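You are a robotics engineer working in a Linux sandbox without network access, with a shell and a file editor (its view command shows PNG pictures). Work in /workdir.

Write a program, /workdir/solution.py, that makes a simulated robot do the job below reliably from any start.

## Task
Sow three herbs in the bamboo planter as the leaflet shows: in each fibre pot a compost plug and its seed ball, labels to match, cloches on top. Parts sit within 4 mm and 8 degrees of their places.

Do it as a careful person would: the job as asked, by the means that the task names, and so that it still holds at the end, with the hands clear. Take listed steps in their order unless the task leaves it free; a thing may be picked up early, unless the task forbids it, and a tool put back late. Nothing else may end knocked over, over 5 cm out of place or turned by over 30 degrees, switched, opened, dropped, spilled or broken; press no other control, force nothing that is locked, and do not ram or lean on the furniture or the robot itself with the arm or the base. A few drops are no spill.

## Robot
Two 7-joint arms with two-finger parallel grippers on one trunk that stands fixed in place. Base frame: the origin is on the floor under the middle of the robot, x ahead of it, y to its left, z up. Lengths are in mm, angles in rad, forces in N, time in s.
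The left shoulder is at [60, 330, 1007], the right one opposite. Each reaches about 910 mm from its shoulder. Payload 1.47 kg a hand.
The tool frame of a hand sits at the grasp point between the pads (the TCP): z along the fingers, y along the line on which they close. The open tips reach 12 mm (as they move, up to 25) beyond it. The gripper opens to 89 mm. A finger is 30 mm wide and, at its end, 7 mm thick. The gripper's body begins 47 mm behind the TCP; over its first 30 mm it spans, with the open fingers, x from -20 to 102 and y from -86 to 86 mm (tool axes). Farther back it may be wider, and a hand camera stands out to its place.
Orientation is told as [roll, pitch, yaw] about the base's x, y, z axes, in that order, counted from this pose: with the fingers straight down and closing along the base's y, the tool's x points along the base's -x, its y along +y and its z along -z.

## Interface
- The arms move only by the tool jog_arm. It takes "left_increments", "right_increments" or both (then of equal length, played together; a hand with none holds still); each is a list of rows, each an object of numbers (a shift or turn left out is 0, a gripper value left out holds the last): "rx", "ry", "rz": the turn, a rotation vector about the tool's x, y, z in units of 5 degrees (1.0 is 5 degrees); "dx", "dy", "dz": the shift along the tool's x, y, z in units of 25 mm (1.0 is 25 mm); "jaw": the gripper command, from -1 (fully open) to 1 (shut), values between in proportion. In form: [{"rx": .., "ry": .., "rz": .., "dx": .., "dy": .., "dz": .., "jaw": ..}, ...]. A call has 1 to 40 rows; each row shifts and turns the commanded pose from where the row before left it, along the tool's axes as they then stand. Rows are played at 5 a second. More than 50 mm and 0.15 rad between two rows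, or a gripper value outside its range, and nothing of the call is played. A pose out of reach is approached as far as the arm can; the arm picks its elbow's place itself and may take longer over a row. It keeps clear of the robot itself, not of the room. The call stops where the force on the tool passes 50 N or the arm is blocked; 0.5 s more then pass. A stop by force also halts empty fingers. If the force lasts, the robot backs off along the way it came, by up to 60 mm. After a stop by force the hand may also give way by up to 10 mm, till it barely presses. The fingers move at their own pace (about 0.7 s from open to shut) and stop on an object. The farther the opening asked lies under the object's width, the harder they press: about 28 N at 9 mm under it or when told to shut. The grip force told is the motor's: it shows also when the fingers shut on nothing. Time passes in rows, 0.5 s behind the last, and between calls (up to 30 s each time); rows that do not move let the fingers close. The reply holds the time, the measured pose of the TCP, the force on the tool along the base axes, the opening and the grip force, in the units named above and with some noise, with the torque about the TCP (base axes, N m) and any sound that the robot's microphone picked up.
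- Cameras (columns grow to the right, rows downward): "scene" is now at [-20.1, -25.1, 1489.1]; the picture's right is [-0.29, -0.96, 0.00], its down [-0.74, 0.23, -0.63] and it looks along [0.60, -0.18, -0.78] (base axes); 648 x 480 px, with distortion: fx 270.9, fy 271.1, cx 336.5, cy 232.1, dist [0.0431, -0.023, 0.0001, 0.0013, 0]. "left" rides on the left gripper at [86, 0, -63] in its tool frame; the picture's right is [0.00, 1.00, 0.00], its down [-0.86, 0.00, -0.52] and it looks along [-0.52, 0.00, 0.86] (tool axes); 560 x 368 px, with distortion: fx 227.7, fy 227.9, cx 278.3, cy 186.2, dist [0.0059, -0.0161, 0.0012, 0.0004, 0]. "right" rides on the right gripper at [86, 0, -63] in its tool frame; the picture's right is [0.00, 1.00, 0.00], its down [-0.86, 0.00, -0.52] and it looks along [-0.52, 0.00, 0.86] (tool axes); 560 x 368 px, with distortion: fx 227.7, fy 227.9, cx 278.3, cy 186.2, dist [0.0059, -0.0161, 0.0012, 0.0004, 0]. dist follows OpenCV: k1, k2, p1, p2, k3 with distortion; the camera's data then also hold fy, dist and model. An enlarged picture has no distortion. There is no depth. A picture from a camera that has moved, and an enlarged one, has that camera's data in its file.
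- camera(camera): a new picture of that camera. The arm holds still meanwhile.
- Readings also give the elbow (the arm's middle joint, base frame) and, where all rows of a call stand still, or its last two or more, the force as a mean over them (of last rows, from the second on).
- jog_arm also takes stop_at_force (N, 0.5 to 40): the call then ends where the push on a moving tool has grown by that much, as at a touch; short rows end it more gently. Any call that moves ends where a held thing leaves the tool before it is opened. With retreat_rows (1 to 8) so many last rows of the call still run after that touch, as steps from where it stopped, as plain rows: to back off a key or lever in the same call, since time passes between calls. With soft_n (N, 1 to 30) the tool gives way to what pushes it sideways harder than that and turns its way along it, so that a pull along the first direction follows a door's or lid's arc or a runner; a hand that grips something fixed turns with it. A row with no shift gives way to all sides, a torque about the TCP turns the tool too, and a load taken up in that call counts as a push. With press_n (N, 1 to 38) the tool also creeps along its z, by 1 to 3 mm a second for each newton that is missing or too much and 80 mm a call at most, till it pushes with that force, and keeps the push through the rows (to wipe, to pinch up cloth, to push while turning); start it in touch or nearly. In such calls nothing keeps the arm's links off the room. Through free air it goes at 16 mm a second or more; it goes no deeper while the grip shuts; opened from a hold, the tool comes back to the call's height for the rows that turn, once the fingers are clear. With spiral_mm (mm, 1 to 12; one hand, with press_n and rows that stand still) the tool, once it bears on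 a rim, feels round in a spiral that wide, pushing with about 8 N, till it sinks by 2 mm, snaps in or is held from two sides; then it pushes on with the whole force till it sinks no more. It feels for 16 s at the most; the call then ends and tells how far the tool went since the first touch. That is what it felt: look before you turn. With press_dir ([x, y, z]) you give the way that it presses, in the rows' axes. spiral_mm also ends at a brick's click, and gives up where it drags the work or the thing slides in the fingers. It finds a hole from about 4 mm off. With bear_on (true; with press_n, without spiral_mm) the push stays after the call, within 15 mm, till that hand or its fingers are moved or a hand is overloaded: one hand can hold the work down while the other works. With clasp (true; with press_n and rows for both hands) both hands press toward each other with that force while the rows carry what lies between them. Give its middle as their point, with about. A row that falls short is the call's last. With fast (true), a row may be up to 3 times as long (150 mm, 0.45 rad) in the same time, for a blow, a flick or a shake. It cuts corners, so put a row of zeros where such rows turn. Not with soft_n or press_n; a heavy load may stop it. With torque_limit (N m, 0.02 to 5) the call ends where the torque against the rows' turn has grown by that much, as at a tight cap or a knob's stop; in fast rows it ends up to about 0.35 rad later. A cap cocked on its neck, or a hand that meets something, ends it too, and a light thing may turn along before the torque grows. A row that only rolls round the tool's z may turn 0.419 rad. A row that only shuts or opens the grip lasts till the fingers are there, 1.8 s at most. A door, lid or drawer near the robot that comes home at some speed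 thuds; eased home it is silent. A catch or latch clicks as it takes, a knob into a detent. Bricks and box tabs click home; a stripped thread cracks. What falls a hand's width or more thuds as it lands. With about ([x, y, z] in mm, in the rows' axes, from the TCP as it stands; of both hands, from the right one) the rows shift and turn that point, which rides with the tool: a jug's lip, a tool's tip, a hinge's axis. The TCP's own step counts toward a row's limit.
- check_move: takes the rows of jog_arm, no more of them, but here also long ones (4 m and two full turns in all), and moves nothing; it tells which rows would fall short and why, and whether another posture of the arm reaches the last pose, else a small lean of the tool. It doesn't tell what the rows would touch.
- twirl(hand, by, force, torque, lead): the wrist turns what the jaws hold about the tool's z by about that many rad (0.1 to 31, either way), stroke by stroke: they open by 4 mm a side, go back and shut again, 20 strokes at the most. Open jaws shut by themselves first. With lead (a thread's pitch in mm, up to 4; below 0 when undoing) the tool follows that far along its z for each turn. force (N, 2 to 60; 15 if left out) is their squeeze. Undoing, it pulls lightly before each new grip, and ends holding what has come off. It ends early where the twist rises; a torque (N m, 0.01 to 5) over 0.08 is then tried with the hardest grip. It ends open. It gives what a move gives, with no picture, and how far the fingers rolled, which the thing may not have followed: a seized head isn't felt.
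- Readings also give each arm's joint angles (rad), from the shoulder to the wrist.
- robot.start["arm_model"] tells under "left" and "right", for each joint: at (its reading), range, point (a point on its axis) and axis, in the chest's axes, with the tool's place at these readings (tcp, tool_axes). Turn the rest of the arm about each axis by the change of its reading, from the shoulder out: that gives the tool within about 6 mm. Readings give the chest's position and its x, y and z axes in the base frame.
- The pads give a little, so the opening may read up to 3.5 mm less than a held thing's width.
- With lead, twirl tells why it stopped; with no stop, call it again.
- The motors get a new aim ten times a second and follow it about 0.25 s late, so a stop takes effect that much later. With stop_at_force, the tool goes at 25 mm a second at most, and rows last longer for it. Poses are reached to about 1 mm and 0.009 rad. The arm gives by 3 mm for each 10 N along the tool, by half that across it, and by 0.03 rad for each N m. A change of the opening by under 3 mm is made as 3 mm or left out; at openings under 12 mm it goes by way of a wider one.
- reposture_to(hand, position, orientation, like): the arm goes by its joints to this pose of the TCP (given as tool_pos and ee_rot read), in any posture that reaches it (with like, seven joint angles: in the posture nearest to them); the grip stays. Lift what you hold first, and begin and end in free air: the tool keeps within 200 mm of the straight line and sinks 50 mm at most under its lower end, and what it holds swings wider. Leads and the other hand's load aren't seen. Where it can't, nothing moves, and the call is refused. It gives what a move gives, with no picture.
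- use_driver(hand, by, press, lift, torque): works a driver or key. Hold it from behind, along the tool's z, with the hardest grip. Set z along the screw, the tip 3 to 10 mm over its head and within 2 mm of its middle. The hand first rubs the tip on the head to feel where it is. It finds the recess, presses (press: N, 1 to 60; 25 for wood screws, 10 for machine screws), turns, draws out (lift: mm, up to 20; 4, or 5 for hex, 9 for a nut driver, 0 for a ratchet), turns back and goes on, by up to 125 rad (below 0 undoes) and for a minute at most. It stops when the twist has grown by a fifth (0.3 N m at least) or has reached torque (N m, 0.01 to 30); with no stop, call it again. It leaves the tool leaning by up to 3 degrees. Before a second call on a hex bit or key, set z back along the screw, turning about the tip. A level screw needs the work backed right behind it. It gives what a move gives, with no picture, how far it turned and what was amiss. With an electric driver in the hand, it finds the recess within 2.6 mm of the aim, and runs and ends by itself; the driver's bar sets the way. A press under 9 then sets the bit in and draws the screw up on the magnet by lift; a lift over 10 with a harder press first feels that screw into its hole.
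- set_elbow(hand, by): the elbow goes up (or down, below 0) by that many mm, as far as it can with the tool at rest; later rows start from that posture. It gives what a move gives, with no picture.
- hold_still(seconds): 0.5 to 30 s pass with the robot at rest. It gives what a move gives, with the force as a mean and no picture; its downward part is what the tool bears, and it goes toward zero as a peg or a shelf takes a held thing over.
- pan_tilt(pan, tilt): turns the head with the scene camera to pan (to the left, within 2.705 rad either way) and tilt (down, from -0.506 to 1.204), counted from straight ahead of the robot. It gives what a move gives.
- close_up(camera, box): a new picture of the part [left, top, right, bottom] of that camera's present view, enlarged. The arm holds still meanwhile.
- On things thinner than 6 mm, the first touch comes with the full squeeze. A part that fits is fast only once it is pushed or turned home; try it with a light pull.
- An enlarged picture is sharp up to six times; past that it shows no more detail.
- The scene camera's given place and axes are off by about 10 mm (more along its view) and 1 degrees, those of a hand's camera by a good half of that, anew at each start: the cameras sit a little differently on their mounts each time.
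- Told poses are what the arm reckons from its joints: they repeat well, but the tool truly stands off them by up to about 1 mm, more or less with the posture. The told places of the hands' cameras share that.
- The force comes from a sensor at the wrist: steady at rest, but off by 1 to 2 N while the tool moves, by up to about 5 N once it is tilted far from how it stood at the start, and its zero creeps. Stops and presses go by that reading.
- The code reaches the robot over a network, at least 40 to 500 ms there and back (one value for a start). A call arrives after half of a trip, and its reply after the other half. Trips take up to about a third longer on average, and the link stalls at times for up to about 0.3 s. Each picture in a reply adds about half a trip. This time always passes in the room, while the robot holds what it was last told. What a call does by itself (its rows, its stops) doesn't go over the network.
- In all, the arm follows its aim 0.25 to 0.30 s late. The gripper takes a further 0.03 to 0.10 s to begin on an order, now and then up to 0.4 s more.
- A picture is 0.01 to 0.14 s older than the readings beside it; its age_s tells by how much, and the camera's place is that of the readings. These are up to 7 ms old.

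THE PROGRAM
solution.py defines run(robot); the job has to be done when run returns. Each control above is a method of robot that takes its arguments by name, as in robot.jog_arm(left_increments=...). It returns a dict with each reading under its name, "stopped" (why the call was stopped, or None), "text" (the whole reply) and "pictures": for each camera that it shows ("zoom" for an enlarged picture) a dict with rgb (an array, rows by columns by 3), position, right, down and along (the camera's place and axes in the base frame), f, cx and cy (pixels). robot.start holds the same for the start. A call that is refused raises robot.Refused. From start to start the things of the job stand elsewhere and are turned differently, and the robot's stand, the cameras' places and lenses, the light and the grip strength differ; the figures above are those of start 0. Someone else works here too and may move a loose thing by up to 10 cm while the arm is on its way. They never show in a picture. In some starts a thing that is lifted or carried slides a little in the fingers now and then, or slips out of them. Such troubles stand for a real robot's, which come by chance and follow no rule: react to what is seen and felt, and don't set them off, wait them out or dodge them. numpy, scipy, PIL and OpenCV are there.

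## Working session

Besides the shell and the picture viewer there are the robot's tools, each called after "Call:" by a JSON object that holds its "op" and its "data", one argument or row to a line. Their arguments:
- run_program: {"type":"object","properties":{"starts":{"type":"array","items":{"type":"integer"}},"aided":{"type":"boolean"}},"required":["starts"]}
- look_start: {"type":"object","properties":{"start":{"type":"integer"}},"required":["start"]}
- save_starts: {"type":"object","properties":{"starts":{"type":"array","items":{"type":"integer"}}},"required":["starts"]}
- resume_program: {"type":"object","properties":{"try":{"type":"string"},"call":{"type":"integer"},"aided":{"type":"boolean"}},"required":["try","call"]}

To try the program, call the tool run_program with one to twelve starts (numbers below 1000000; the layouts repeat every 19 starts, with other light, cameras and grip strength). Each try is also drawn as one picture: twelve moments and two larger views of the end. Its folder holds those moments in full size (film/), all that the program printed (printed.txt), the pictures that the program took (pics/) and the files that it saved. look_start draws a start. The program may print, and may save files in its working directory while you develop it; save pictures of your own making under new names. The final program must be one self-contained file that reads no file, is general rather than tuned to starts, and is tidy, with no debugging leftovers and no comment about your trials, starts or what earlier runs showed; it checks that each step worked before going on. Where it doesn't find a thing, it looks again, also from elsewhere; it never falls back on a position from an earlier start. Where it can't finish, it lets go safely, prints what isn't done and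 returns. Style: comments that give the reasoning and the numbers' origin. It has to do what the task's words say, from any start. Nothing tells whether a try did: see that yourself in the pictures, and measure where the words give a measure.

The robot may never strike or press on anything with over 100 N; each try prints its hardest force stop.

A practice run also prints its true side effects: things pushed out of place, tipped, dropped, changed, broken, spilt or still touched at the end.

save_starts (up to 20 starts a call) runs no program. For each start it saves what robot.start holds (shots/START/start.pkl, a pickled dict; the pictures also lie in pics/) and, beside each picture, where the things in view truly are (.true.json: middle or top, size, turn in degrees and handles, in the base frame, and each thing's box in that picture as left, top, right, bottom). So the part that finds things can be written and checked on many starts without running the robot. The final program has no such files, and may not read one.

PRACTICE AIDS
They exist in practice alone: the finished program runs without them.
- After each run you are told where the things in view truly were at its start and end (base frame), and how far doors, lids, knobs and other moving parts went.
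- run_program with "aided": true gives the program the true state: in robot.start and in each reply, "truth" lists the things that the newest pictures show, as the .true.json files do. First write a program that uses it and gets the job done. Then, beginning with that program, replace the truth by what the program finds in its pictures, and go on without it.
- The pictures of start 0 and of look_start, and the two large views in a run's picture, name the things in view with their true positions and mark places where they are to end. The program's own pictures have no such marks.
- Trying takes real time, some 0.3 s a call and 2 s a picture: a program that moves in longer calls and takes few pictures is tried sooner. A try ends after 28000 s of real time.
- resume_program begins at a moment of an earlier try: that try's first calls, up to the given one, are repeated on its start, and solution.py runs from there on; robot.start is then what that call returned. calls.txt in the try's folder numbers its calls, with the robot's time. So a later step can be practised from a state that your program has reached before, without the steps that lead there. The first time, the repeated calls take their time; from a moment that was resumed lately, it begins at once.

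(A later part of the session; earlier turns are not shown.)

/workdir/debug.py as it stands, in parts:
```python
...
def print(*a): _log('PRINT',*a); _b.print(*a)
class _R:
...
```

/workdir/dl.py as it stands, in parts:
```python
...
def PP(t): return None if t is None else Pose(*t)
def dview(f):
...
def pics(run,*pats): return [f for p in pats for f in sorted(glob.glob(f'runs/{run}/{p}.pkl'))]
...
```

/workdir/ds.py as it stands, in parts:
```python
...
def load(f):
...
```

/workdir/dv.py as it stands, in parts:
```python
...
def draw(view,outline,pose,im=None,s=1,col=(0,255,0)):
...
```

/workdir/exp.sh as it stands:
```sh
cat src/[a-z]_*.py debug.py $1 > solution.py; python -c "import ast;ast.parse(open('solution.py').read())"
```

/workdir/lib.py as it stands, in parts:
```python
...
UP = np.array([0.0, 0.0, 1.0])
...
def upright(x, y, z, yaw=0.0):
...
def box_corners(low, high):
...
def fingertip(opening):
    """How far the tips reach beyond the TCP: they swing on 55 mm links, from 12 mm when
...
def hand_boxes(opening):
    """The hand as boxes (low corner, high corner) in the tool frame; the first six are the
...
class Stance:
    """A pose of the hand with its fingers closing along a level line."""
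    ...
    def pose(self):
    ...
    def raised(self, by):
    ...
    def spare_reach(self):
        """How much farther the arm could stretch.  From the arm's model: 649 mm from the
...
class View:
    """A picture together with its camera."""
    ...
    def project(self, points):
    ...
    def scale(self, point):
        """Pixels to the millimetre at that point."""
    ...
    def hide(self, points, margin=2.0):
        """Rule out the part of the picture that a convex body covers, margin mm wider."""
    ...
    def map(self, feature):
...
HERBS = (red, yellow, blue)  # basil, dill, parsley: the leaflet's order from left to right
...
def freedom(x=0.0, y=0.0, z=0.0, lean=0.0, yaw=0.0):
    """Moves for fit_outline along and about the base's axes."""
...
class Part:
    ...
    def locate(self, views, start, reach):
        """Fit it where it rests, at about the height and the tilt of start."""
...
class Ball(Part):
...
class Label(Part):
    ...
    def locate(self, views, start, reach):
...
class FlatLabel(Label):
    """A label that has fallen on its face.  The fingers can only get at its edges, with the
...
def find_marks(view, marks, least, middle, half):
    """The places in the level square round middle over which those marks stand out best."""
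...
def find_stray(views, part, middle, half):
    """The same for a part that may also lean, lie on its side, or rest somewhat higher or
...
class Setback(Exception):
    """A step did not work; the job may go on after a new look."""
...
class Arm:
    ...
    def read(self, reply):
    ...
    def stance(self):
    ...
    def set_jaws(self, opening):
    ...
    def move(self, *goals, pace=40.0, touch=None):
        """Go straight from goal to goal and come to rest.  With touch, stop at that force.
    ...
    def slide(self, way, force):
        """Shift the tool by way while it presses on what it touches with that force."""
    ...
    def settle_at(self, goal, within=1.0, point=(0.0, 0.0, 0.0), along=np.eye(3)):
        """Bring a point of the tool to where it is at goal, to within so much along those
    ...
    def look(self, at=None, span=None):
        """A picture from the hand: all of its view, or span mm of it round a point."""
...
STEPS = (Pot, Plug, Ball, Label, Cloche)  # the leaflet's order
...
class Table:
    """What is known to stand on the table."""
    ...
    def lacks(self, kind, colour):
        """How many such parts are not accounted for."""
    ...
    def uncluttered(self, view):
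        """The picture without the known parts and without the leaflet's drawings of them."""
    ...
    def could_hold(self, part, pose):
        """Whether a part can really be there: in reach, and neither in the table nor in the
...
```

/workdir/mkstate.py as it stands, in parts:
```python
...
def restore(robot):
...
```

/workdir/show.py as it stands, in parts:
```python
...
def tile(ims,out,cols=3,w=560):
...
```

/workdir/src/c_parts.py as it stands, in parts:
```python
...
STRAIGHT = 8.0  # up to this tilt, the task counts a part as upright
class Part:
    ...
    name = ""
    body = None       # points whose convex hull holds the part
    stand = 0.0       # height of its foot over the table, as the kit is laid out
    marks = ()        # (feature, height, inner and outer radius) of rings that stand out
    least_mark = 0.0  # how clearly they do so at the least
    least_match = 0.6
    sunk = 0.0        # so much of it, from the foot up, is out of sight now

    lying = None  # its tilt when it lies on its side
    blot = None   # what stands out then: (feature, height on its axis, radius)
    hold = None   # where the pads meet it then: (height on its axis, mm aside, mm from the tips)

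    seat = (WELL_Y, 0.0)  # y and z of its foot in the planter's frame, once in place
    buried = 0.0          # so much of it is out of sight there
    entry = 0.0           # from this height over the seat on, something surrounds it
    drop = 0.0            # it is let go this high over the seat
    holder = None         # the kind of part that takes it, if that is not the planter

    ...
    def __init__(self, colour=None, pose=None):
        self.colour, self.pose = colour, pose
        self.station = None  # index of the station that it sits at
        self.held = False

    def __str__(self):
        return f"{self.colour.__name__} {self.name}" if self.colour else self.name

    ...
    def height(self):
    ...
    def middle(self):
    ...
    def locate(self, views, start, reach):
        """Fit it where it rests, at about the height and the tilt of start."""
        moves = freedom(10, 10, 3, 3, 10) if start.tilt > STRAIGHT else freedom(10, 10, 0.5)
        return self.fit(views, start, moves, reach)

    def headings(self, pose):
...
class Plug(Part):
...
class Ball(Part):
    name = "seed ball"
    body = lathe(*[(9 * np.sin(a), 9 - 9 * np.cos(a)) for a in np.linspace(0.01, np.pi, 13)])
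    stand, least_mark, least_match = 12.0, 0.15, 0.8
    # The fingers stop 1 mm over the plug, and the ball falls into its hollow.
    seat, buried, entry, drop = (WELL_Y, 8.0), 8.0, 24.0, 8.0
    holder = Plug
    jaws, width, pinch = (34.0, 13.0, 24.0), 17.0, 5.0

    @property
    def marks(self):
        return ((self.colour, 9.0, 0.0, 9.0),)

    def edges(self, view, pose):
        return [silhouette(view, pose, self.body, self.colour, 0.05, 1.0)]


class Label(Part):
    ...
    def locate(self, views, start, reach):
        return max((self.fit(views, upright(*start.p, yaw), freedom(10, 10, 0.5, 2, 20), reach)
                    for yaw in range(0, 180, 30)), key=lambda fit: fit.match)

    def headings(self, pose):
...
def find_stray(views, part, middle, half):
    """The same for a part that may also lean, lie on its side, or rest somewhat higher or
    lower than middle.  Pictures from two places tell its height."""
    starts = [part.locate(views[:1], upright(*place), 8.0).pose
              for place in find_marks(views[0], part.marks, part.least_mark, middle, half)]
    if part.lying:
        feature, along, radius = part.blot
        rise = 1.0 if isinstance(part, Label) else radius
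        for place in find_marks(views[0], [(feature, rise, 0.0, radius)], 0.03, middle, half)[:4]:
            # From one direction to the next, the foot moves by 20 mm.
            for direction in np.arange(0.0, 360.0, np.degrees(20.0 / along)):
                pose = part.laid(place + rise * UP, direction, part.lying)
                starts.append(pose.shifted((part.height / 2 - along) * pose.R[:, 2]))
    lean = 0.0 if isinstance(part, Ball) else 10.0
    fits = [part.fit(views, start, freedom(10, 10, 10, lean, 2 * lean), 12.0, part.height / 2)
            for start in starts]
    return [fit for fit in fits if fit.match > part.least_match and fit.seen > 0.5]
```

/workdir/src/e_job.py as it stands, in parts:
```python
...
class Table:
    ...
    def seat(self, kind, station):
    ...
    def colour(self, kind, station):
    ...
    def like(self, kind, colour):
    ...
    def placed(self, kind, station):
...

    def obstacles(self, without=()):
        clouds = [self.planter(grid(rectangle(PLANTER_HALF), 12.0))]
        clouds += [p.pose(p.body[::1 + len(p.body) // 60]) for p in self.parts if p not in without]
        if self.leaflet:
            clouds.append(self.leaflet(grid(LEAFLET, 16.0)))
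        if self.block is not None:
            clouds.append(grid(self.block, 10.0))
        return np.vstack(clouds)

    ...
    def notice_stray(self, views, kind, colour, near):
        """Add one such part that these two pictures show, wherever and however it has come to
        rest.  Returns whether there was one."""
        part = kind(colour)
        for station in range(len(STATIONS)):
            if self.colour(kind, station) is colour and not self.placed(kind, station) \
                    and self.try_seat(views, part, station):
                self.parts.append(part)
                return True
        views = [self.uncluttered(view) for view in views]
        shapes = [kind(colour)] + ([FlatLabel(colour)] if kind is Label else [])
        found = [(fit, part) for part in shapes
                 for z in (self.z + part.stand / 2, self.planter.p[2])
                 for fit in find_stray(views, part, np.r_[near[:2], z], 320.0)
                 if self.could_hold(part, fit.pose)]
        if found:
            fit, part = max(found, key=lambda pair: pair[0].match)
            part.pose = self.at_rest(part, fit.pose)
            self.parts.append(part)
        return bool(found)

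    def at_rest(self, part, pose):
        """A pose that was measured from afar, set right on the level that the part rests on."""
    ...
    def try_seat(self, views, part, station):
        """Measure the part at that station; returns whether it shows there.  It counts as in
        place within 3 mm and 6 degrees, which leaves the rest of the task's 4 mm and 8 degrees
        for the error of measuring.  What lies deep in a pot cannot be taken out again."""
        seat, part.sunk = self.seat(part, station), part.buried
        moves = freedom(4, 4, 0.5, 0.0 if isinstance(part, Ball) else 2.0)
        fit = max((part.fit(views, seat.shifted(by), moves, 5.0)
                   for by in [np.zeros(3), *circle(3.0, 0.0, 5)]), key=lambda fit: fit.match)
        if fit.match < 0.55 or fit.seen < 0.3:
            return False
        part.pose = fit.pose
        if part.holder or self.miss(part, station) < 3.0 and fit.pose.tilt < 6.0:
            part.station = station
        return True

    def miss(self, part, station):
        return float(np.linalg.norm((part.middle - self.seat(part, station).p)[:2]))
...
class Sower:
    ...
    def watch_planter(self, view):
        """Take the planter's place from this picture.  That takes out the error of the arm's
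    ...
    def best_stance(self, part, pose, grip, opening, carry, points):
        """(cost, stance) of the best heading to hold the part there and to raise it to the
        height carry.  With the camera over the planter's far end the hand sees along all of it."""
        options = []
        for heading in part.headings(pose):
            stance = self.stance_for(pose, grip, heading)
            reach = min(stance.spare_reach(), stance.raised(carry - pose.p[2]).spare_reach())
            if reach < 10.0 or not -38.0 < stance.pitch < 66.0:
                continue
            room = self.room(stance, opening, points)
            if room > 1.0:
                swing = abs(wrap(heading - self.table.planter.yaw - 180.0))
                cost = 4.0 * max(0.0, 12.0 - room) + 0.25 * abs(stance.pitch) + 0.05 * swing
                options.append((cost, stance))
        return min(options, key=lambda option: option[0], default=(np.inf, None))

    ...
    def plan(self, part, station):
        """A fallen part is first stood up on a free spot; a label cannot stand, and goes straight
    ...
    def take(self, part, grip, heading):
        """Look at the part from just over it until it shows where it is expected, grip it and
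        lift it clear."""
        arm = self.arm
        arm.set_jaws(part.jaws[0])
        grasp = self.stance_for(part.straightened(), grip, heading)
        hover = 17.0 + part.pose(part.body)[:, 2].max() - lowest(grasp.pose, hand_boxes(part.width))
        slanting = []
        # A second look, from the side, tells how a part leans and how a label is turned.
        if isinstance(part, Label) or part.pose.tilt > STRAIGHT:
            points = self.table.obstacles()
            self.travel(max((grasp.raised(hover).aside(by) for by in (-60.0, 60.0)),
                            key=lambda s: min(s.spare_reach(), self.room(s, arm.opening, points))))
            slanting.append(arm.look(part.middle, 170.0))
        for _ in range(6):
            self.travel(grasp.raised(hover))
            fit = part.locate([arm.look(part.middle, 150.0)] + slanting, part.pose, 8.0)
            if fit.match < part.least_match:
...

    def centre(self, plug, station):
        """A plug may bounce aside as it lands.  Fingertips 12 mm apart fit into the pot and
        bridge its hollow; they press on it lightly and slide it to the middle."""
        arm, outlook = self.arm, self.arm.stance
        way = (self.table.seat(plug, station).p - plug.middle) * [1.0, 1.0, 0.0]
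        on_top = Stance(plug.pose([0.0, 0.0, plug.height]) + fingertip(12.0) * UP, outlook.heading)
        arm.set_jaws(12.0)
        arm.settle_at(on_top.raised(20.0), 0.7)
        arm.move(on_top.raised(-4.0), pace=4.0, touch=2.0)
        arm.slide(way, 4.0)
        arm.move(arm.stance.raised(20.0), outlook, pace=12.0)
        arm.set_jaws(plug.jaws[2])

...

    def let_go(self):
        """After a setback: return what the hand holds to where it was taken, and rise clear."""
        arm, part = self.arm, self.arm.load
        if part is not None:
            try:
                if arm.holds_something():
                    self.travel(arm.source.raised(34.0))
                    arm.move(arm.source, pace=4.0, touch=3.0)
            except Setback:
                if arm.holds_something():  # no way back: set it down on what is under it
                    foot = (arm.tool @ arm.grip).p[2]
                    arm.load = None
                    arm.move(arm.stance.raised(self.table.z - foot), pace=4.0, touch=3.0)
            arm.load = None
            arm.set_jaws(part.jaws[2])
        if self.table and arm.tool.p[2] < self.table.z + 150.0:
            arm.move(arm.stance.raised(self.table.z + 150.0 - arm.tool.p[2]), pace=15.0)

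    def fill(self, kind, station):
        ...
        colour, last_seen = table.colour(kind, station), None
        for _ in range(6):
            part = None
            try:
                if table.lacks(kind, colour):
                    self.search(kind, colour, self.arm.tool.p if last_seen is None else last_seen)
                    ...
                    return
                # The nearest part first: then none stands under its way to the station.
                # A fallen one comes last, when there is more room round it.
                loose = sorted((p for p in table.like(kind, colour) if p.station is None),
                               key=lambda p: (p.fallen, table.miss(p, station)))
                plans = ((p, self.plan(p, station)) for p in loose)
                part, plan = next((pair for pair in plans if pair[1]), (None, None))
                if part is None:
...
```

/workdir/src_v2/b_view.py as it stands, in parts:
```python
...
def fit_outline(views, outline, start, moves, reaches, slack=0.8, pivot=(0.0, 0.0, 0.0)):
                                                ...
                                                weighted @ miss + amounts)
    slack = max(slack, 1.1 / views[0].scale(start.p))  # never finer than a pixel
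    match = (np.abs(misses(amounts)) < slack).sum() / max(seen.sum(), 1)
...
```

View /workdir/m0.png

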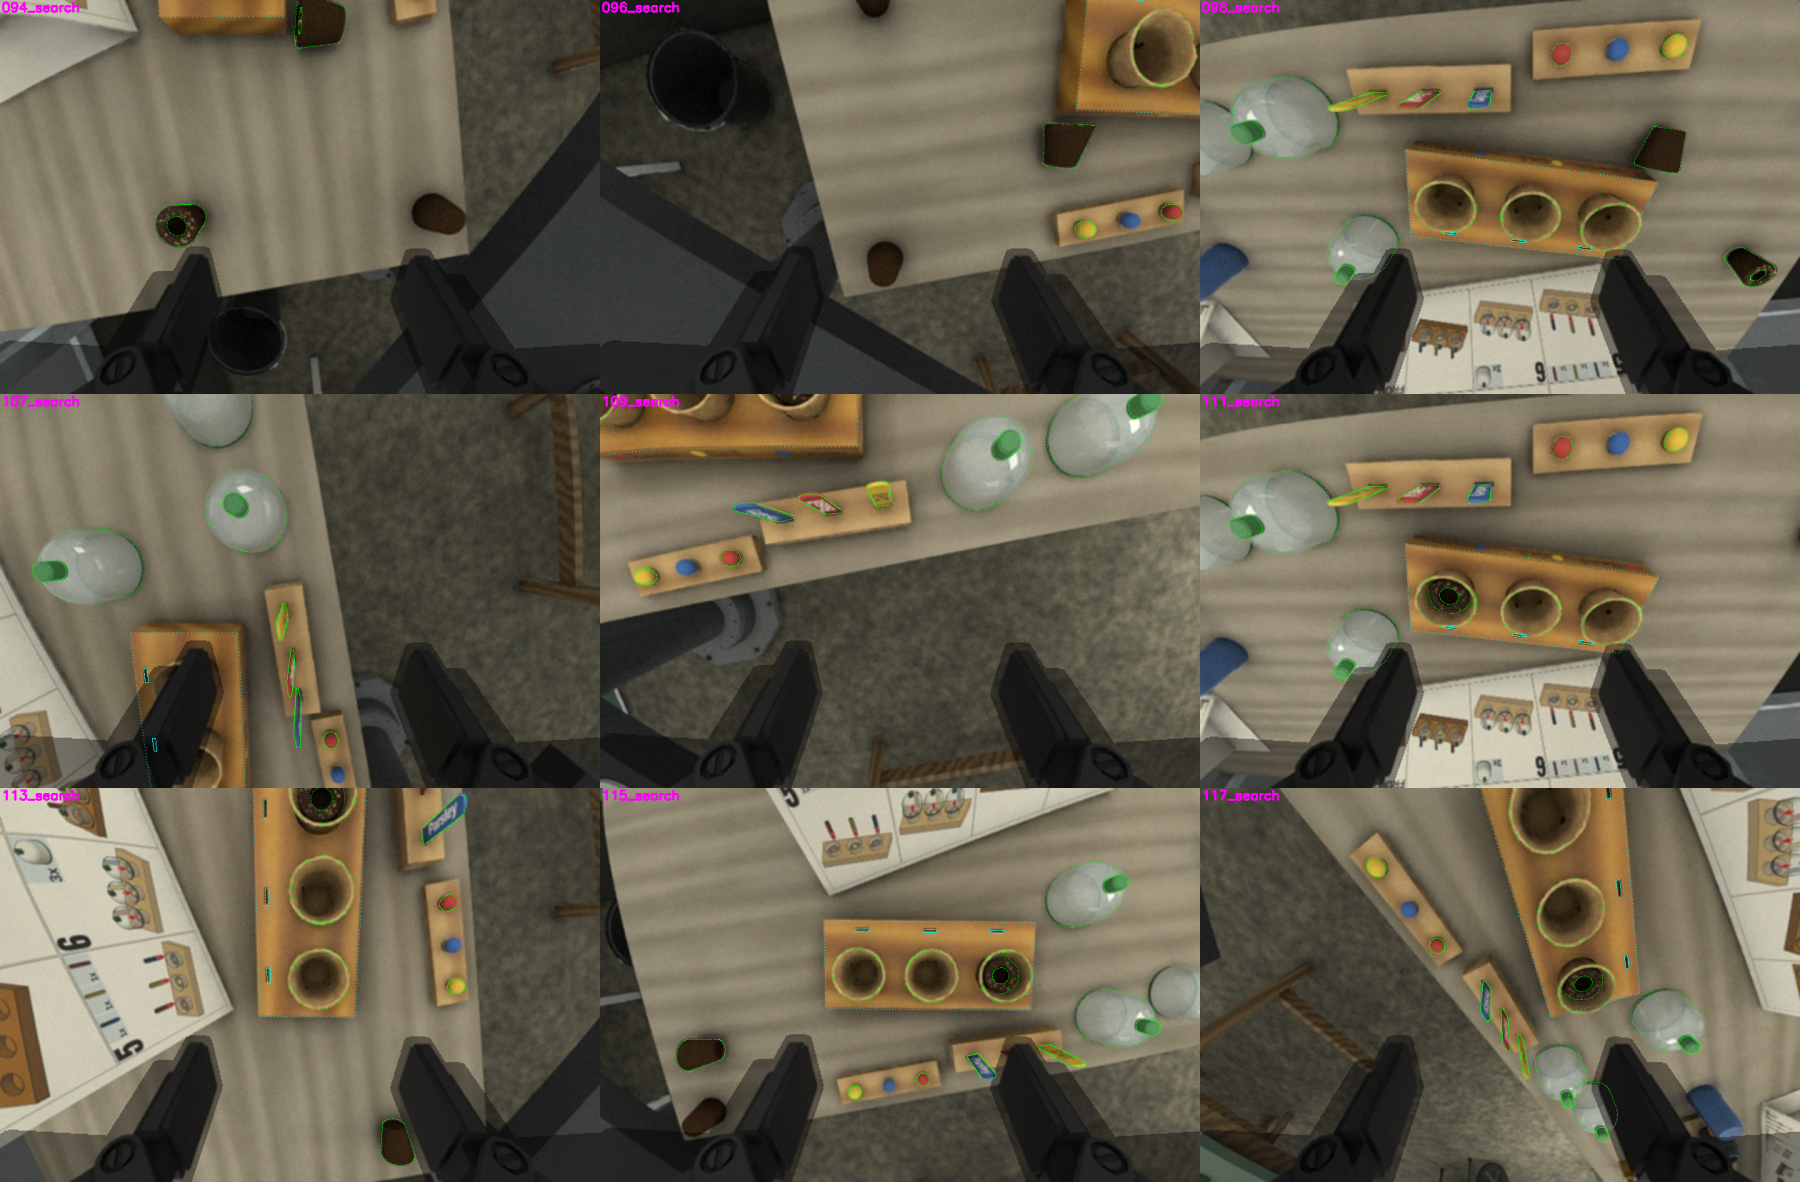

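```bash
cd /workdir && cat > t_stray.py <<'EOF'
from dl import *
import sys,time
from multiprocessing import Pool
def job(fs):
    (d0,v0),(d,v1)=dview(fs[0]),dview(fs[1])
    T=Table(PP(d['planter'])); T.leaflet=PP(d['leaflet']); T.parts=d['P']
    out=[]
    near=(PP(d0['pose']).p+PP(d['pose']).p)/2
    for kind in STEPS:
        for c in HERBS if kind in(Ball,Label) else (None,):
            if not ALL and not T.lacks(kind,c): continue
            views=[T.uncluttered(v) for v in (v0,v1)]
            t0=time.process_time()
            for part in [kind(c)]+([FlatLabel(c)] if kind is Label else []):
                seen=[]
                for z in (T.z+part.stand/2,T.planter.p[2]):
                    for fit in sorted(find_stray(views,part,np.r_[near[:2],z],320.),key=lambda f:-f.match):
                        m=fit.pose([0,0,part.height/2])
                        if not T.could_hold(part,fit.pose) or any(np.linalg.norm(m-s)<15 for s in seen): continue
                        seen.append(m)
                        out.append(f"{fs[0][5:-11]} {type(part).__name__} {c and c.__name__} lacks{T.lacks(kind,c)} m {fit.match:.2f} seen {fit.seen:.2f} {m.round()} tilt {fit.pose.tilt:.0f} gap {fit.pose(part.body)[:,2].min()-T.z:.1f}")
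    return out
ALL='all' in sys.argv
if __name__=='__main__':
    jobs=[]
    for r in [a for a in sys.argv[1:] if a!='all']:
        for dd in sorted(glob.glob(f'runs/{r}_*')):
            fs=sorted(glob.glob(dd+'/*_search.pkl')); jobs+=list(zip(fs[::2],fs[1::2]))
    for o in Pool().map(job,jobs[:60]):
        for l in o: print(l)
EOF
nproc; time python t_stray.py all 029 | head -90
```

```text
2
029_start5/012 Pot None lacks1 m 0.94 seen 1.00 [ 559. -183.  803.] tilt 0 gap 35.9
029_start5/012 Ball blue lacks1 m 0.91 seen 1.00 [ 485. -290.  754.] tilt 0 gap 7.2
029_start5/015 Pot None lacks1 m 0.95 seen 1.00 [ 658. -240.  785.] tilt 37 gap 11.7
029_start5/015 Ball blue lacks1 m 0.83 seen 0.82 [ 483. -288.  754.] tilt 0 gap 7.1
029_start5/015 FlatLabel blue lacks0 m 0.69 seen 0.54 [ 456. -267.  755.] tilt 83 gap 9.1
029_start5/015 FlatLabel blue lacks0 m 0.70 seen 0.50 [ 462. -262.  769.] tilt 98 gap 22.8
029_start5/029 Pot None lacks1 m 0.94 seen 1.00 [603.  16. 770.] tilt 3 gap 1.8
029_start5/039 Pot None lacks1 m 0.89 seen 1.00 [603.  16. 770.] tilt 2 gap 2.2
029_start5/048 Pot None lacks1 m 0.90 seen 1.00 [603.  16. 771.] tilt 4 gap 2.3
029_start5/058 Pot None lacks1 m 0.89 seen 1.00 [603.  16. 770.] tilt 3 gap 2.0
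029_start5/068 Pot None lacks1 m 0.90 seen 1.00 [603.  16. 771.] tilt 4 gap 1.9
029_start5/078 Pot None lacks1 m 0.94 seen 1.00 [603.  16. 770.] tilt 3 gap 1.8
029_start5/081 Pot None lacks1 m 0.95 seen 1.00 [554. -34. 770.] tilt 0 gap 2.1
029_start5/088 Pot None lacks1 m 0.89 seen 1.00 [ 652. -243.  779.] tilt 7 gap 9.5
029_start5/091 Plug None lacks1 m 0.91 seen 1.00 [ 509. -173.  753.] tilt 83 gap -5.3
029_start5/091 Ball blue lacks1 m 0.91 seen 1.00 [ 486. -289.  755.] tilt 0 gap 7.6
029_start5/098 Plug None lacks1 m 0.64 seen 0.53 [ 620. -504.  763.] tilt 98 gap 0.1
029_start5/098 Ball blue lacks1 m 0.92 seen 1.00 [ 486. -287.  756.] tilt 0 gap 8.8
029_start5/098 FlatLabel blue lacks0 m 0.64 seen 0.56 [ 458. -312.  753.] tilt 82 gap 7.6
029_start5/098 FlatLabel blue lacks0 m 0.62 seen 0.59 [ 472. -322.  753.] tilt 81 gap 6.7
029_start5/098 FlatLabel blue lacks0 m 0.61 seen 0.60 [ 450. -296.  752.] tilt 80 gap 5.3
029_start5/107 FlatLabel blue lacks0 m 0.69 seen 0.52 [ 447. -279.  755.] tilt 86 gap 11.3
029_start5/107 FlatLabel blue lacks0 m 0.68 seen 0.52 [ 494. -249.  754.] tilt 85 gap 10.2
029_start5/107 FlatLabel blue lacks0 m 0.68 seen 0.53 [ 449. -295.  767.] tilt 100 gap 19.0
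029_start5/107 FlatLabel blue lacks0 m 0.64 seen 0.55 [ 508. -256.  766.] tilt 100 gap 18.3
029_start5/111 Plug None lacks1 m 0.63 seen 0.54 [ 633. -517.  760.] tilt 99 gap -3.0
029_start5/111 Ball blue lacks1 m 0.91 seen 1.00 [ 486. -287.  756.] tilt 0 gap 8.5
029_start5/111 FlatLabel blue lacks0 m 0.65 seen 0.57 [ 465. -319.  755.] tilt 84 gap 10.7
029_start5/111 FlatLabel blue lacks0 m 0.63 seen 0.57 [ 454. -306.  751.] tilt 81 gap 3.8
029_start5/111 FlatLabel blue lacks0 m 0.62 seen 0.58 [ 449. -295.  762.] tilt 94 gap 19.0
029_start5/113 Ball blue lacks1 m 0.84 seen 1.00 [ 485. -290.  753.] tilt 0 gap 6.3
029_start5/117 Ball blue lacks1 m 0.80 seen 1.00 [ 484. -289.  753.] tilt 0 gap 6.4
029_start5/121 FlatLabel blue lacks0 m 0.71 seen 0.51 [ 447. -278.  756.] tilt 89 gap 15.7
029_start5/121 FlatLabel blue lacks0 m 0.69 seen 0.52 [ 494. -250.  758.] tilt 87 gap 15.2
029_start5/121 FlatLabel blue lacks0 m 0.68 seen 0.54 [ 449. -296.  766.] tilt 101 gap 18.2
029_start5/121 FlatLabel blue lacks0 m 0.65 seen 0.54 [ 508. -257.  767.] tilt 98 gap 20.5
029_start5/125 Plug None lacks1 m 0.61 seen 0.52 [ 637. -522.  759.] tilt 97 gap -4.0
029_start5/125 FlatLabel blue lacks0 m 0.64 seen 0.58 [ 454. -305.  753.] tilt 79 gap 5.6
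029_start5/125 FlatLabel blue lacks0 m 0.62 seen 0.58 [ 466. -319.  753.] tilt 81 gap 5.8
029_start5/125 FlatLabel blue lacks0 m 0.66 seen 0.55 [ 459. -313.  768.] tilt 97 gap 22.8
029_start5/125 FlatLabel blue lacks0 m 0.61 seen 0.58 [ 450. -296.  768.] tilt 98 gap 22.5
029_start5/125 FlatLabel blue lacks0 m 0.60 seen 0.59 [ 478. -325.  767.] tilt 98 gap 21.3
029_start5/131 Ball blue lacks1 m 0.81 seen 1.00 [ 484. -290.  754.] tilt 0 gap 7.3
029_start5/138 Plug None lacks1 m 0.72 seen 0.73 [308. -96. 763.] tilt 114 gap -3.8
029_start5/138 FlatLabel blue lacks0 m 0.64 seen 0.57 [ 462. -259.  754.] tilt 81 gap 7.8
029_start5/138 FlatLabel blue lacks0 m 0.66 seen 0.55 [ 472. -252.  765.] tilt 96 gap 20.5
029_start5/140 Ball blue lacks1 m 0.81 seen 1.00 [ 486. -287.  757.] tilt 0 gap 9.8
029_start5/140 FlatLabel blue lacks0 m 0.64 seen 0.57 [ 460. -313.  752.] tilt 79 gap 4.6
029_start5/140 FlatLabel blue lacks0 m 0.62 seen 0.59 [ 475. -323.  754.] tilt 81 gap 7.1
029_start5/140 FlatLabel blue lacks0 m 0.62 seen 0.58 [ 451. -297.  753.] tilt 80 gap 6.1
029_start5/140 FlatLabel blue lacks0 m 0.66 seen 0.55 [ 466. -319.  766.] tilt 97 gap 21.5
029_start5/140 FlatLabel blue lacks0 m 0.65 seen 0.55 [ 452. -303.  767.] tilt 97 gap 22.1
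029_start5/142 Ball blue lacks1 m 0.82 seen 1.00 [ 485. -290.  753.] tilt 0 gap 6.2
029_start5/146 Ball blue lacks1 m 0.93 seen 1.00 [ 485. -289.  755.] tilt 0 gap 7.7
029_start5/148 FlatLabel blue lacks0 m 0.72 seen 0.51 [ 457. -264.  752.] tilt 82 gap 5.6
029_start5/148 FlatLabel blue lacks0 m 0.61 seen 0.59 [ 470. -254.  757.] tilt 83 gap 11.8
029_start5/148 FlatLabel blue lacks0 m 0.72 seen 0.51 [ 464. -259.  769.] tilt 100 gap 22.1
029_start5/150 Plug None lacks1 m 0.81 seen 0.66 [309. -99. 764.] tilt 118 gap -2.6
029_start5/152 Ball blue lacks1 m 0.90 seen 1.00 [ 486. -287.  756.] tilt 0 gap 9.1
029_start5/152 FlatLabel blue lacks0 m 0.64 seen 0.56 [ 460. -314.  752.] tilt 80 gap 4.9
029_start5/152 FlatLabel blue lacks0 m 0.64 seen 0.58 [ 451. -298.  752.] tilt 80 gap 4.5
029_start5/152 FlatLabel blue lacks0 m 0.62 seen 0.59 [ 476. -323.  752.] tilt 80 gap 4.9
029_start5/152 FlatLabel blue lacks0 m 0.66 seen 0.55 [ 465. -319.  765.] tilt 97 gap 20.8
029_start5/154 Ball blue lacks1 m 0.84 seen 1.00 [ 485. -290.  753.] tilt 0 gap 5.6
029_start5/156 Plug None lacks1 m 0.65 seen 0.66 [ 338. -110.  793.] tilt 121 gap 25.8
029_start5/158 Ball blue lacks1 m 0.88 seen 1.00 [ 485. -289.  755.] tilt 0 gap 7.6
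real	7m9.208s
user	13m28.020s
sys	0m15.673s
```

```bash
cd /workdir && grep -h SURVEY runs/029_start5/log.txt | cut -c1-900; grep -h SURVEY runs/02[3-8]*/log.txt | awk '{print $4}' | tr '\n' ' '; cat > t_surv.py <<'EOF'
from dl import *
import sys
run=sys.argv[1]; kind=getattr(lib,sys.argv[2]); c=getattr(lib,sys.argv[3]) if len(sys.argv)>3 else None
fs=pics(run,'*_survey'); last=load(pics(run,'*_take')[0])
T=Table(PP(last['planter'])); T.leaflet=PP(last['leaflet'])
ims=[]
for f in fs[3::2]:
    d=load(f); v=View(d['pic'],PP(last['mount']),last['gains'])
    for b in hand_boxes(d['width'])[:6]: v.hide(PP(d['pose'])(box_corners(*b)),7.0)
    v=T.uncluttered(v); part=kind(c); level=np.r_[T.planter.p[:2],T.z+kind.stand]
    im=draw(v,lambda v,p:[],None,s=2)
    for place in find_marks(v,part.marks,part.least_mark,level,560.):
        fit=part.locate([v],upright(*place),8.0); print(f[-14:],place.round(),fit.pose.p.round(),round(fit.match,2),round(fit.seen,2)); draw(v,part.outline,fit.pose,im,2)
    ims.append(im)
tile(ims,'m0.png',2,900)
EOF
python t_surv.py 029_start5 Ball blue
```

```text
[17 31s] SURVEY 14 [ 659.89 -235.31  772.01] -56.3 mount [-4.11  0.13 -5.78] [ 0.75 -0.22 -0.29] ['red', 'yellow', 'blue'] [ 844.3  -190.56  738.01] [('fibre pot', [491.0, -118.0, 738.0]), ('fibre pot', [400.0, -163.0, 738.0]), ('fibre pot', [604.0, 13.0, 738.0]), ('compost plug', [519.0, 75.0, 738.0]), ('compost plug', [375.0, -38.0, 738.0]), ('compost plug', [332.0, -100.0, 738.0]), ('red seed ball', [522.0, -323.0, 750.0]), ('yellow seed ball', [451.0, -252.0, 750.0]), ('red label', [624.0, -394.0, 746.0]), ('yellow label', [658.0, -431.0, 746.0]), ('blue label', [593.0, -357.0, 746.0]), ('cloche', [747.0, -492.0, 738.0]), ('cloche', [854.0, -354.0, 738.0]), ('cloche', [838.0, -564.0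, 738.0])]
15 15 15 15 15 15 15 15 15 15 15 14 15 14 15 15 15 004_survey.pkl [ 486. -289.  750.] [ 487. -287.  750.] 0.69 1.0
004_survey.pkl [ 621. -361.  750.] [ 619. -362.  750.] 0.24 1.0
006_survey.pkl [ 486. -289.  750.] [ 486. -287.  750.] 0.62 1.0
006_survey.pkl [ 593. -401.  750.] [ 595. -397.  750.] 0.42 0.79
008_survey.pkl [ 486. -289.  750.] [ 486. -289.  750.] 0.56 1.0
008_survey.pkl [1021. -473.  750.] [1026. -477.  750.] 0.66 0.47
008_survey.pkl [ 579. -387.  750.] [ 581. -383.  750.] 0.56 1.0
010_survey.pkl [ 486. -289.  750.] [ 487. -289.  750.] 0.68 1.0
010_survey.pkl [ 595. -412.  750.] [ 593. -414.  750.] 0.42 1.0
```

```bash
cd /workdir && cat > t_x.py <<'EOF'
from dl import *
run='029_start5'
fs=pics(run,'*_survey'); last=load(pics(run,'*_take')[0])
ims=[]
for f in fs[3::2]:
    d=load(f); v=View(d['pic'],PP(last['mount']),last['gains'])
    for c,pl in ((blue,[486,-288,750.]),(red,[522,-323,750.]),(yellow,[451,-252,750.])):
        part=Ball(c); fit=part.locate([v],upright(*pl),8.0)
        im=draw(v,part.outline,fit.pose,s=8); u=(v.project(fit.pose([0,0,9]))*8).astype(int)
        crop=cv2.getRectSubPix(im,(280,184),tuple(u.astype(float).tolist())); ims.append(crop)
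        f2=part.fit([v],fit.pose,freedom(10,10,40),3.0)
        print(c.__name__,round(fit.match,2),round(v.scale(fit.pose.p),2),round(f2.match,2),f2.pose.p)
tile(ims,'m0.png',3,400)
EOF
python t_x.py
```

```text
blue 0.69 0.97 1.0 [ 484.4  -284.18  732.48]
red 1.0 0.96 1.0 [ 522.2  -322.26  741.34]
yellow 0.99 0.97 1.0 [ 452.51 -254.14  756.1 ]
blue 0.62 0.76 1.0 [ 477.03 -295.45  721.23]
red 1.0 0.78 1.0 [ 521.06 -325.68  742.61]
yellow 0.96 0.73 1.0 [ 453.52 -252.02  754.64]
blue 0.56 0.63 1.0 [ 467.98 -293.8   709.66]
red 1.0 0.63 1.0 [ 514.54 -328.03  728.94]
yellow 1.0 0.63 1.0 [ 452.9  -252.01  754.33]
blue 0.68 0.8 1.0 [ 478.88 -294.63  728.97]
red 0.96 0.74 1.0 [ 519.74 -327.22  740.6 ]
yellow 0.8 0.86 0.97 [ 452.89 -251.74  755.36]
```

View /workdir/m0.png

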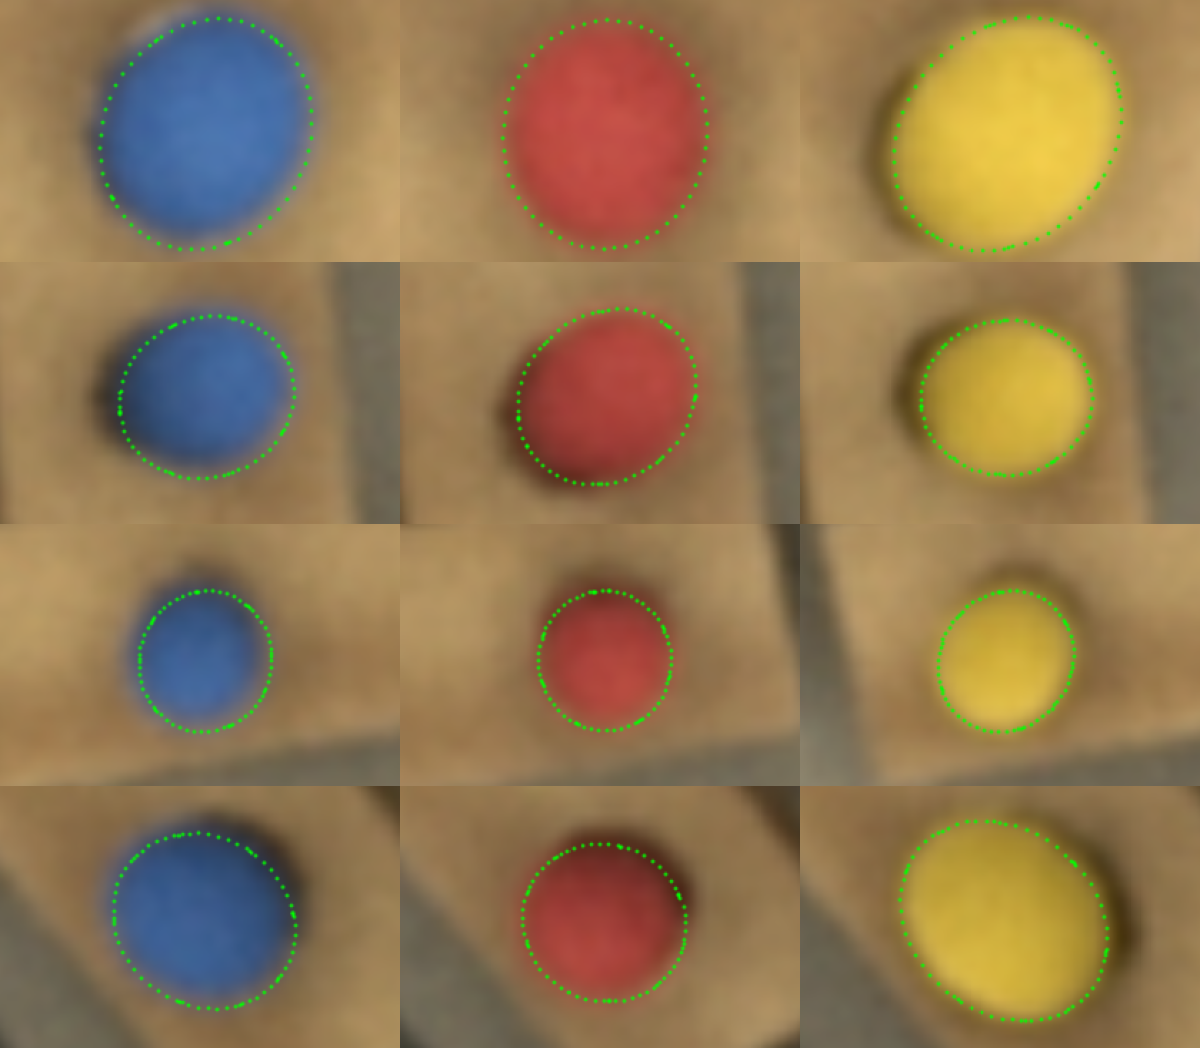

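```bash
cd /workdir && python - <<'EOF'
import re
def sub(f,a,b):
    s=open(f).read(); assert s.count(a)==1,(f,a,s.count(a)); open(f,'w').write(s.replace(a,b))
B,C,E='src/b_view.py','src/c_parts.py','src/e_job.py'
sub(B,"slack = max(slack, 1.1 / views[0].scale(start.p))  # never finer than a pixel",
      "slack = max(slack, 1.5 / views[0].scale(start.p))  # blur moves an edge by about a pixel")
sub(C,"""        self.held = False

""","""        self.held = False
        self.stray = False   # whether its height and its tilt are in doubt

""")
sub(C,'''        """Fit it where it rests, at about the height and the tilt of start."""
        moves = freedom(10, 10, 3, 3, 10) if start.tilt > STRAIGHT else freedom(10, 10, 0.5)
        return self.fit(views, start, moves, reach)
''','''        """Fit it where it rests, near start."""
        moves = freedom(10, 10, 5, self.lean, 2 * self.lean) if self.stray else freedom(10, 10, 0.5)
        return self.fit(views, start, moves, reach)
''')
sub(C,"""    lying = None  # its tilt when it lies on its side
""","""    lean = 5.0    # a first guess at its tilt may be out by so much
    lying = None  # its tilt when it lies on its side
""")
sub(C,"    stand, least_mark, least_match = 12.0, 0.15, 0.8\n","    stand, least_mark, least_match, lean = 12.0, 0.15, 0.8, 0.0\n")
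sub(C,'''        return max((self.fit(views, upright(*start.p, yaw), freedom(10, 10, 0.5, 2, 20), reach)
                    for yaw in range(0, 180, 30)), key=lambda fit: fit.match)
''','''        moves = freedom(10, 10, 5, 5, 20) if self.stray else freedom(10, 10, 0.5, 2, 20)
        return max((self.fit(views, upright(*start.p, yaw), moves, reach)
                    for yaw in range(0, 180, 30)), key=lambda fit: fit.match)
''')
sub(C,'''    lower than middle.  Pictures from two places tell its height."""''','''    lower than middle.  Pictures from two places tell its height, so it has to show in both."""''')
sub(C,'''    lean = 0.0 if isinstance(part, Ball) else 10.0
    fits = [part.fit(views, start, freedom(10, 10, 10, lean, 2 * lean), 12.0, part.height / 2)
            for start in starts]
    return [fit for fit in fits if fit.match > part.least_match and fit.seen > 0.5]''','''    moves = freedom(10, 10, 10, 2 * part.lean, 4 * part.lean)
    fits = [part.fit(views, start, moves, 12.0, part.height / 2) for start in starts]
    return [fit for fit in fits if fit.match > part.least_match and fit.seen > 0.75]''')
sub(E,"            part.pose = self.at_rest(part, fit.pose)\n","            part.pose, part.stray = self.at_rest(part, fit.pose), True\n")
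sub(E,"moves = freedom(4, 4, 0.5, 0.0 if isinstance(part, Ball) else 2.0)","moves = freedom(4, 4, 0.5, 0.4 * part.lean)")
sub(E,'''            part.station = station
        return True
''','''            part.station = station
        part.stray = part.station is None
        return True
''')
sub(E,'''        # A second look, from the side, tells how a part leans and how a label is turned.
        if isinstance(part, Label) or part.pose.tilt > STRAIGHT:''','''        # A second look, from the side, tells how a stray part rests and how a label is turned.
        if isinstance(part, Label) or part.stray:''')
sub(E,'''            reach = min(stance.spare_reach(), stance.raised(carry - pose.p[2]).spare_reach())
            if reach < 10.0 or not -38.0 < stance.pitch < 66.0:
                continue
            room = self.room(stance, opening, points)
''','''            both = stance, stance.raised(max(carry - pose.p[2], 0.0))
            if min(s.spare_reach() for s in both) < 10.0 or not -38.0 < stance.pitch < 66.0:
                continue
            room = min(self.room(s, opening, points) for s in both)
''')
s=open(E).read()
a=s.index("    def centre(self, plug, station):"); b=s.index("    def let_go(self):")
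s=s[:a]+'''    def centre(self, part, station):
        """A plug may bounce aside as it lands, or as its ball does.  The fingertips fit into the
        pot beside the plug's hollow; they press on the plug lightly and slide it."""
        arm, outlook = self.arm, self.arm.stance
        opening = 22.0 if isinstance(part, Ball) else 12.0
        top = self.table.seat(Plug, station)([0.0, 0.0, Plug().height])
        way = (top - part.middle) * [1.0, 1.0, 0.0]
        # Half of the way lies on either side of the middle, which keeps them off the pot's wall.
        start = Stance(top - way / 2 + fingertip(opening) * UP, outlook.heading)
        arm.set_jaws(opening)
        arm.settle_at(start.raised(20.0), 0.7)
        arm.move(start.raised(-4.0), pace=4.0, touch=2.0)
        arm.slide(way, 4.0)
        arm.move(arm.stance.raised(20.0), outlook, pace=12.0)
        arm.set_jaws(part.jaws[2])

    def inspect(self, part, station):
        """Measure the part in its place, and centre it if it lies in a pot and is off.  A plug
        is held to 1.8 mm, since its ball has 1.4 mm of play in it."""
        limit = {Plug: 1.8, Ball: 2.8}.get(type(part), np.inf)
        for corrections_left in (3, 2, 1, 0):
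            view = self.arm.look(part.middle, 210.0)
            self.watch_planter(view)
            if not self.table.try_seat([view], part, station):
                raise Setback(f"the {part} is not in its place")
            if self.table.miss(part, station) < limit or not corrections_left:
                return
            self.centre(part, station)

'''+s[b:]
open(E,'w').write(s)
sub(E,'''                # The nearest part first: then none stands under its way to the station.
                # A fallen one comes last, when there is more room round it.
                loose = sorted((p for p in table.like(kind, colour) if p.station is None),
                               key=lambda p: (p.fallen, table.miss(p, station)))
                plans = ((p, self.plan(p, station)) for p in loose)
''','''                plans = ((p, self.plan(p, station)) for p in table.candidates(kind, station))
''')
sub(E,'''    def obstacles(self, without=()):''','''    def candidates(self, kind, station):
        """The loose parts that may go to that station, or only those that lie in its way.  The
        nearest comes first, so that none stands under its path; a fallen one comes last, when
        there is more room round it."""
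        loose = sorted((p for p in self.like(kind, self.colour(kind, station)) if p.station is None),
                       key=lambda p: (p.fallen, self.miss(p, station)))
        return [p for p in loose if self.miss(p, station) < 65.0] or loose

    def obstacles(self, without=()):''')
EOF
awk 'length>100{print FILENAME": "FNR}' src/*.py
python mkstate.py 030_start17 44 > x_tmp.py; cat >> x_tmp.py <<'EOF'
def run(robot):
    r=_R(robot); w=restore(r)
    ball=w.table.placed(Ball,0) or [p for p in w.table.parts if isinstance(p,Ball) and p.colour is red][0]
    w.inspect(ball,0)
EOF
sh exp.sh x_tmp.py
```

```text
src/e_job.py: 50
```

Call:
{"op": "resume_program", "data": {
  "try": "030_start17",
  "call": 150
}}

```text
start 17: the program ran to its end; ended at 312 s after 15 calls; force stops 0; side effects: none; picture: runs/031_start17/film.png
truly, at the start (base frame, mm): bamboo planter middle [684.0, -216.0, 757.0], turned -50.0 degrees; fibre pot middle [366.0, -121.0, 769.0], turned -41.0 degrees; compost plug middle [329.0, -39.0, 761.0], turned -54.0 degrees; red seed ball middle [548.0, -289.0, 761.0], turned -46.0 degrees; red basil label middle [668.0, -376.0, 794.0], turned -42.0 degrees; clear cloche middle [751.0, -529.0, 780.0], turned -42.0 degrees; fibre pot middle [489.0, -99.0, 769.0], turned -39.0 degrees; compost plug middle [413.0, -60.0, 761.0], turned -52.0 degrees; yellow seed ball middle [479.0, -217.0, 761.0], turned -46.0 degrees; yellow dill label middle [706.0, -409.0, 794.0], turned -42.0 degrees; clear cloche middle [864.0, -355.0, 780.0], turned -53.0 degrees; fibre pot middle [567.0, -45.0, 769.0], turned -44.0 degrees; compost plug middle [482.0, 53.0, 761.0], turned -43.0 degrees; blue seed ball middle [514.0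, -253.0, 761.0], turned -46.0 degrees; blue parsley label middle [631.0, -342.0, 794.0], turned -42.0 degrees; clear cloche middle [907.0, -473.0, 780.0], turned -57.0 degrees
truly, at the end (base frame, mm): bamboo planter middle [684.0, -216.0, 757.0], turned -50.0 degrees; fibre pot middle [620.0, -155.0, 777.0], turned -11.0 degrees; compost plug middle [620.0, -157.0, 772.0], turned -57.0 degrees; red seed ball middle [620.0, -155.0, 791.0], turned -29.0 degrees; red basil label middle [668.0, -376.0, 794.0], turned -42.0 degrees; clear cloche middle [751.0, -529.0, 780.0], turned -42.0 degrees; fibre pot middle [733.0, -291.0, 777.0], turned -39.0 degrees; compost plug middle [732.0, -292.0, 772.0], turned -56.0 degrees; yellow seed ball middle [675.0, -223.0, 791.0], turned -44.0 degrees; yellow dill label middle [706.0, -409.0, 794.0], turned -42.0 degrees; clear cloche middle [864.0, -355.0, 780.0], turned -53.0 degrees; fibre pot middle [676.0, -223.0, 777.0], turned -44.0 degrees; compost plug middle [675.0, -225.0, 772.0], turned -42.0 degrees; blue seed ball middle [732.0, -291.0, 791.0], turned -46.0 degrees; blue parsley label middle [631.0, -342.0, 794.0], turned -42.0 degrees; clear cloche middle [907.0, -473.0, 780.0], turned -57.0 degrees
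```

```bash
cd /workdir && cut -c1-200 runs/031_start17/log.txt; sed -i 's/        loose = sorted((p for p in self.like(kind, self.colour(kind, station)) if p.station is None),/        parts = self.like(kind, self.colour(kind, station))\n        loose = sorted((p for p in parts if p.station is None),/' src/e_job.py; cat x_tmp.py | tail -5 | cut -c1-100; grep -n "PLAN" runs/030_start17/log.txt | cut -c1-60
```

```text
[1 0s]   planter [ 683.87 -215.47  772.55] -50.27
[1 0s]   SEAT 1 red seed ball 0 True [-3.39  2.89] 0.0
[2 295s]   jaws 22.0 23.7 0.0
[3 297s]   move [ 619.3 -152.5  837.5] 135 0.0 top 838 {} err [ 0.6 -0.7  0.4] [-0.2  0.  -0. ] q [-0.3  0.7  0.8  1.7 -0.6  1.   1.5] F [0.0, 0.1, -0.1] 23.7 0.1 
[4 298s]   move [ 619.3 -152.5  837.5] 135 0.0 top 838 {} err [ 0.6 -0.6  0.5] [-0.2  0.  -0. ] q [-0.3  0.7  0.8  1.7 -0.6  1.   1.5] F [0.0, 0.0, -0.3] 23.7 0.1 
[5 299s]   move [ 619.3 -152.5  837.5] 135 0.0 top 838 {} err [-0.6  0.5 -0.5] [0.2 0.  0.1] q [-0.3  0.7  0.8  1.7 -0.6  1.   1.4] F [0.1, 0.0, -0.4] 23.7 0.0 
[6 301s]   move [ 619.3 -152.5  837.5] 135 0.0 top 838 {} err [ 0.6  0.5 -0.3] [ 0.3 -0.   0.1] q [-0.3  0.7  0.8  1.7 -0.6  1.   1.4] F [-0.3, 0.0, -0.2] 23.7 0.1 
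[7 302s]   move [ 619.3 -152.5  837.5] 135 0.0 top 838 {} err [ 0.4 -0.4  1. ] [-0.2  0.1 -0. ] q [-0.3  0.7  0.8  1.7 -0.6  1.   1.4] F [0.0, 0.1, -0.5] 23.7 0.1 
[8 304s]   move [ 619.3 -152.5  837.5] 135 0.0 top 838 {} err [-0.6 -0.3 -0.3] [-0.2  0.1  0.1] q [-0.3  0.7  0.8  1.7 -0.6  1.   1.5] F [-0.1, -0.1, -0.1] 23.7 0.1 
[9 306s]    reply ["stopped in row 7 (right hand): the force on the tool changed by as much as was asked; the commanded pose now lies on the row's line, as far along as the tool go"] [619.2, -152.2, 8
[9 306s]   move [ 619.3 -152.5  813.5] 135 0.0 top 814 {'pace': 4.0, 'touch': 2.0} err [-0.1  0.3  5.8] [-0.2  0.1 -0. ] q [-0.3  0.7  0.8  1.7 -0.6  1.   1.5] F [0.1, 0.3, 0.7] 20.5 0.1 STOPPED
[11 310s]   move [ 618.4 -153.   863.8] 135 -0.2 top 864 {'pace': 12.0} err [-0.1 -1.7 -2.1] [-0.1  0.2  0.1] q [-0.4  0.7  0.8  1.7 -0.5  1.1  1.4] F [-0.5, 0.0, -0.3] 20.5 0.0 
[12 312s]   jaws 24.0 23.7 0.1
[13 312s]   planter [ 683.91 -215.28  772.55] -50.24
[13 312s]   SEAT 2 red seed ball 0 True [-0.81 -0.16] 0.0
[13 312s] INSPECT red seed ball 0 0.82 [-0.81 -0.16] 0.0

def run(robot):
    r=_R(robot); w=restore(r)
    ball=w.table.placed(Ball,0) or [p for p in w.table.parts if isinstance(p,Ball) and p.colour is r
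    w.inspect(ball,0)
7:[16 32s] PLAN fibre pot 2 [567. -44. 739.] Pot tilt 0 take
21:[25 62s] PLAN fibre pot 2 [488. -98. 739.] Pot tilt 0 tak
39:[38 92s] PLAN fibre pot 1 [587.  46. 739.] Pot tilt 0 tak
57:[51 116s] PLAN fibre pot 0 [ 368. -121.  739.] Pot tilt 0
78:[67 144s] PLAN compost plug 2 [412. -58. 739.] Plug tilt 
98:[82 171s] PLAN compost plug 1 [483.  53. 739.] Plug tilt 
119:[98 200s] PLAN compost plug 0 [330. -40. 739.] Plug tilt
136:[110 224s] PLAN blue seed ball 2 [ 514. -253.  751.] Bal
153:[122 245s] PLAN yellow seed ball 1 [ 479. -217.  751.] B
171:[135 268s] PLAN red seed ball 0 [ 549. -289.  751.] Ball
192:[150 292s] PLAN red label 0 [ 668. -378.  747.] Label ti
214:[168 323s] PLAN yellow label 1 [ 705. -410.  747.] Label
239:[188 357s] PLAN blue label 2 [ 632. -344.  747.] Label t
262:[206 387s] PLAN cloche 0 [ 866. -356.  739.] Cloche tilt
285:[224 419s] PLAN cloche 1 [ 755. -529.  739.] Cloche tilt
304:[238 446s] PLAN cloche 2 [ 910. -474.  739.] Cloche tilt
```

```bash
cd /workdir && sed -i 's/opening = 22.0 if isinstance(part, Ball) else 12.0/opening = 20.0 if isinstance(part, Ball) else 12.0/; s/arm.settle_at(start.raised(20.0), 0.7)/arm.settle_at(start.raised(20.0))/' src/e_job.py
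cat > sab.sh <<'EOF'
# sab.sh RUN PIC "params"
(python mkstate.py $1 $2; echo "$3"; cat x_sab.py) > x_tmp.py; sh exp.sh x_tmp.py
EOF
sh sab.sh 030_start17 35 "_SAB={'seed ball':4};_SEED=0;_FR=.45;_STOP='label'"
```

```text
(no output)
```

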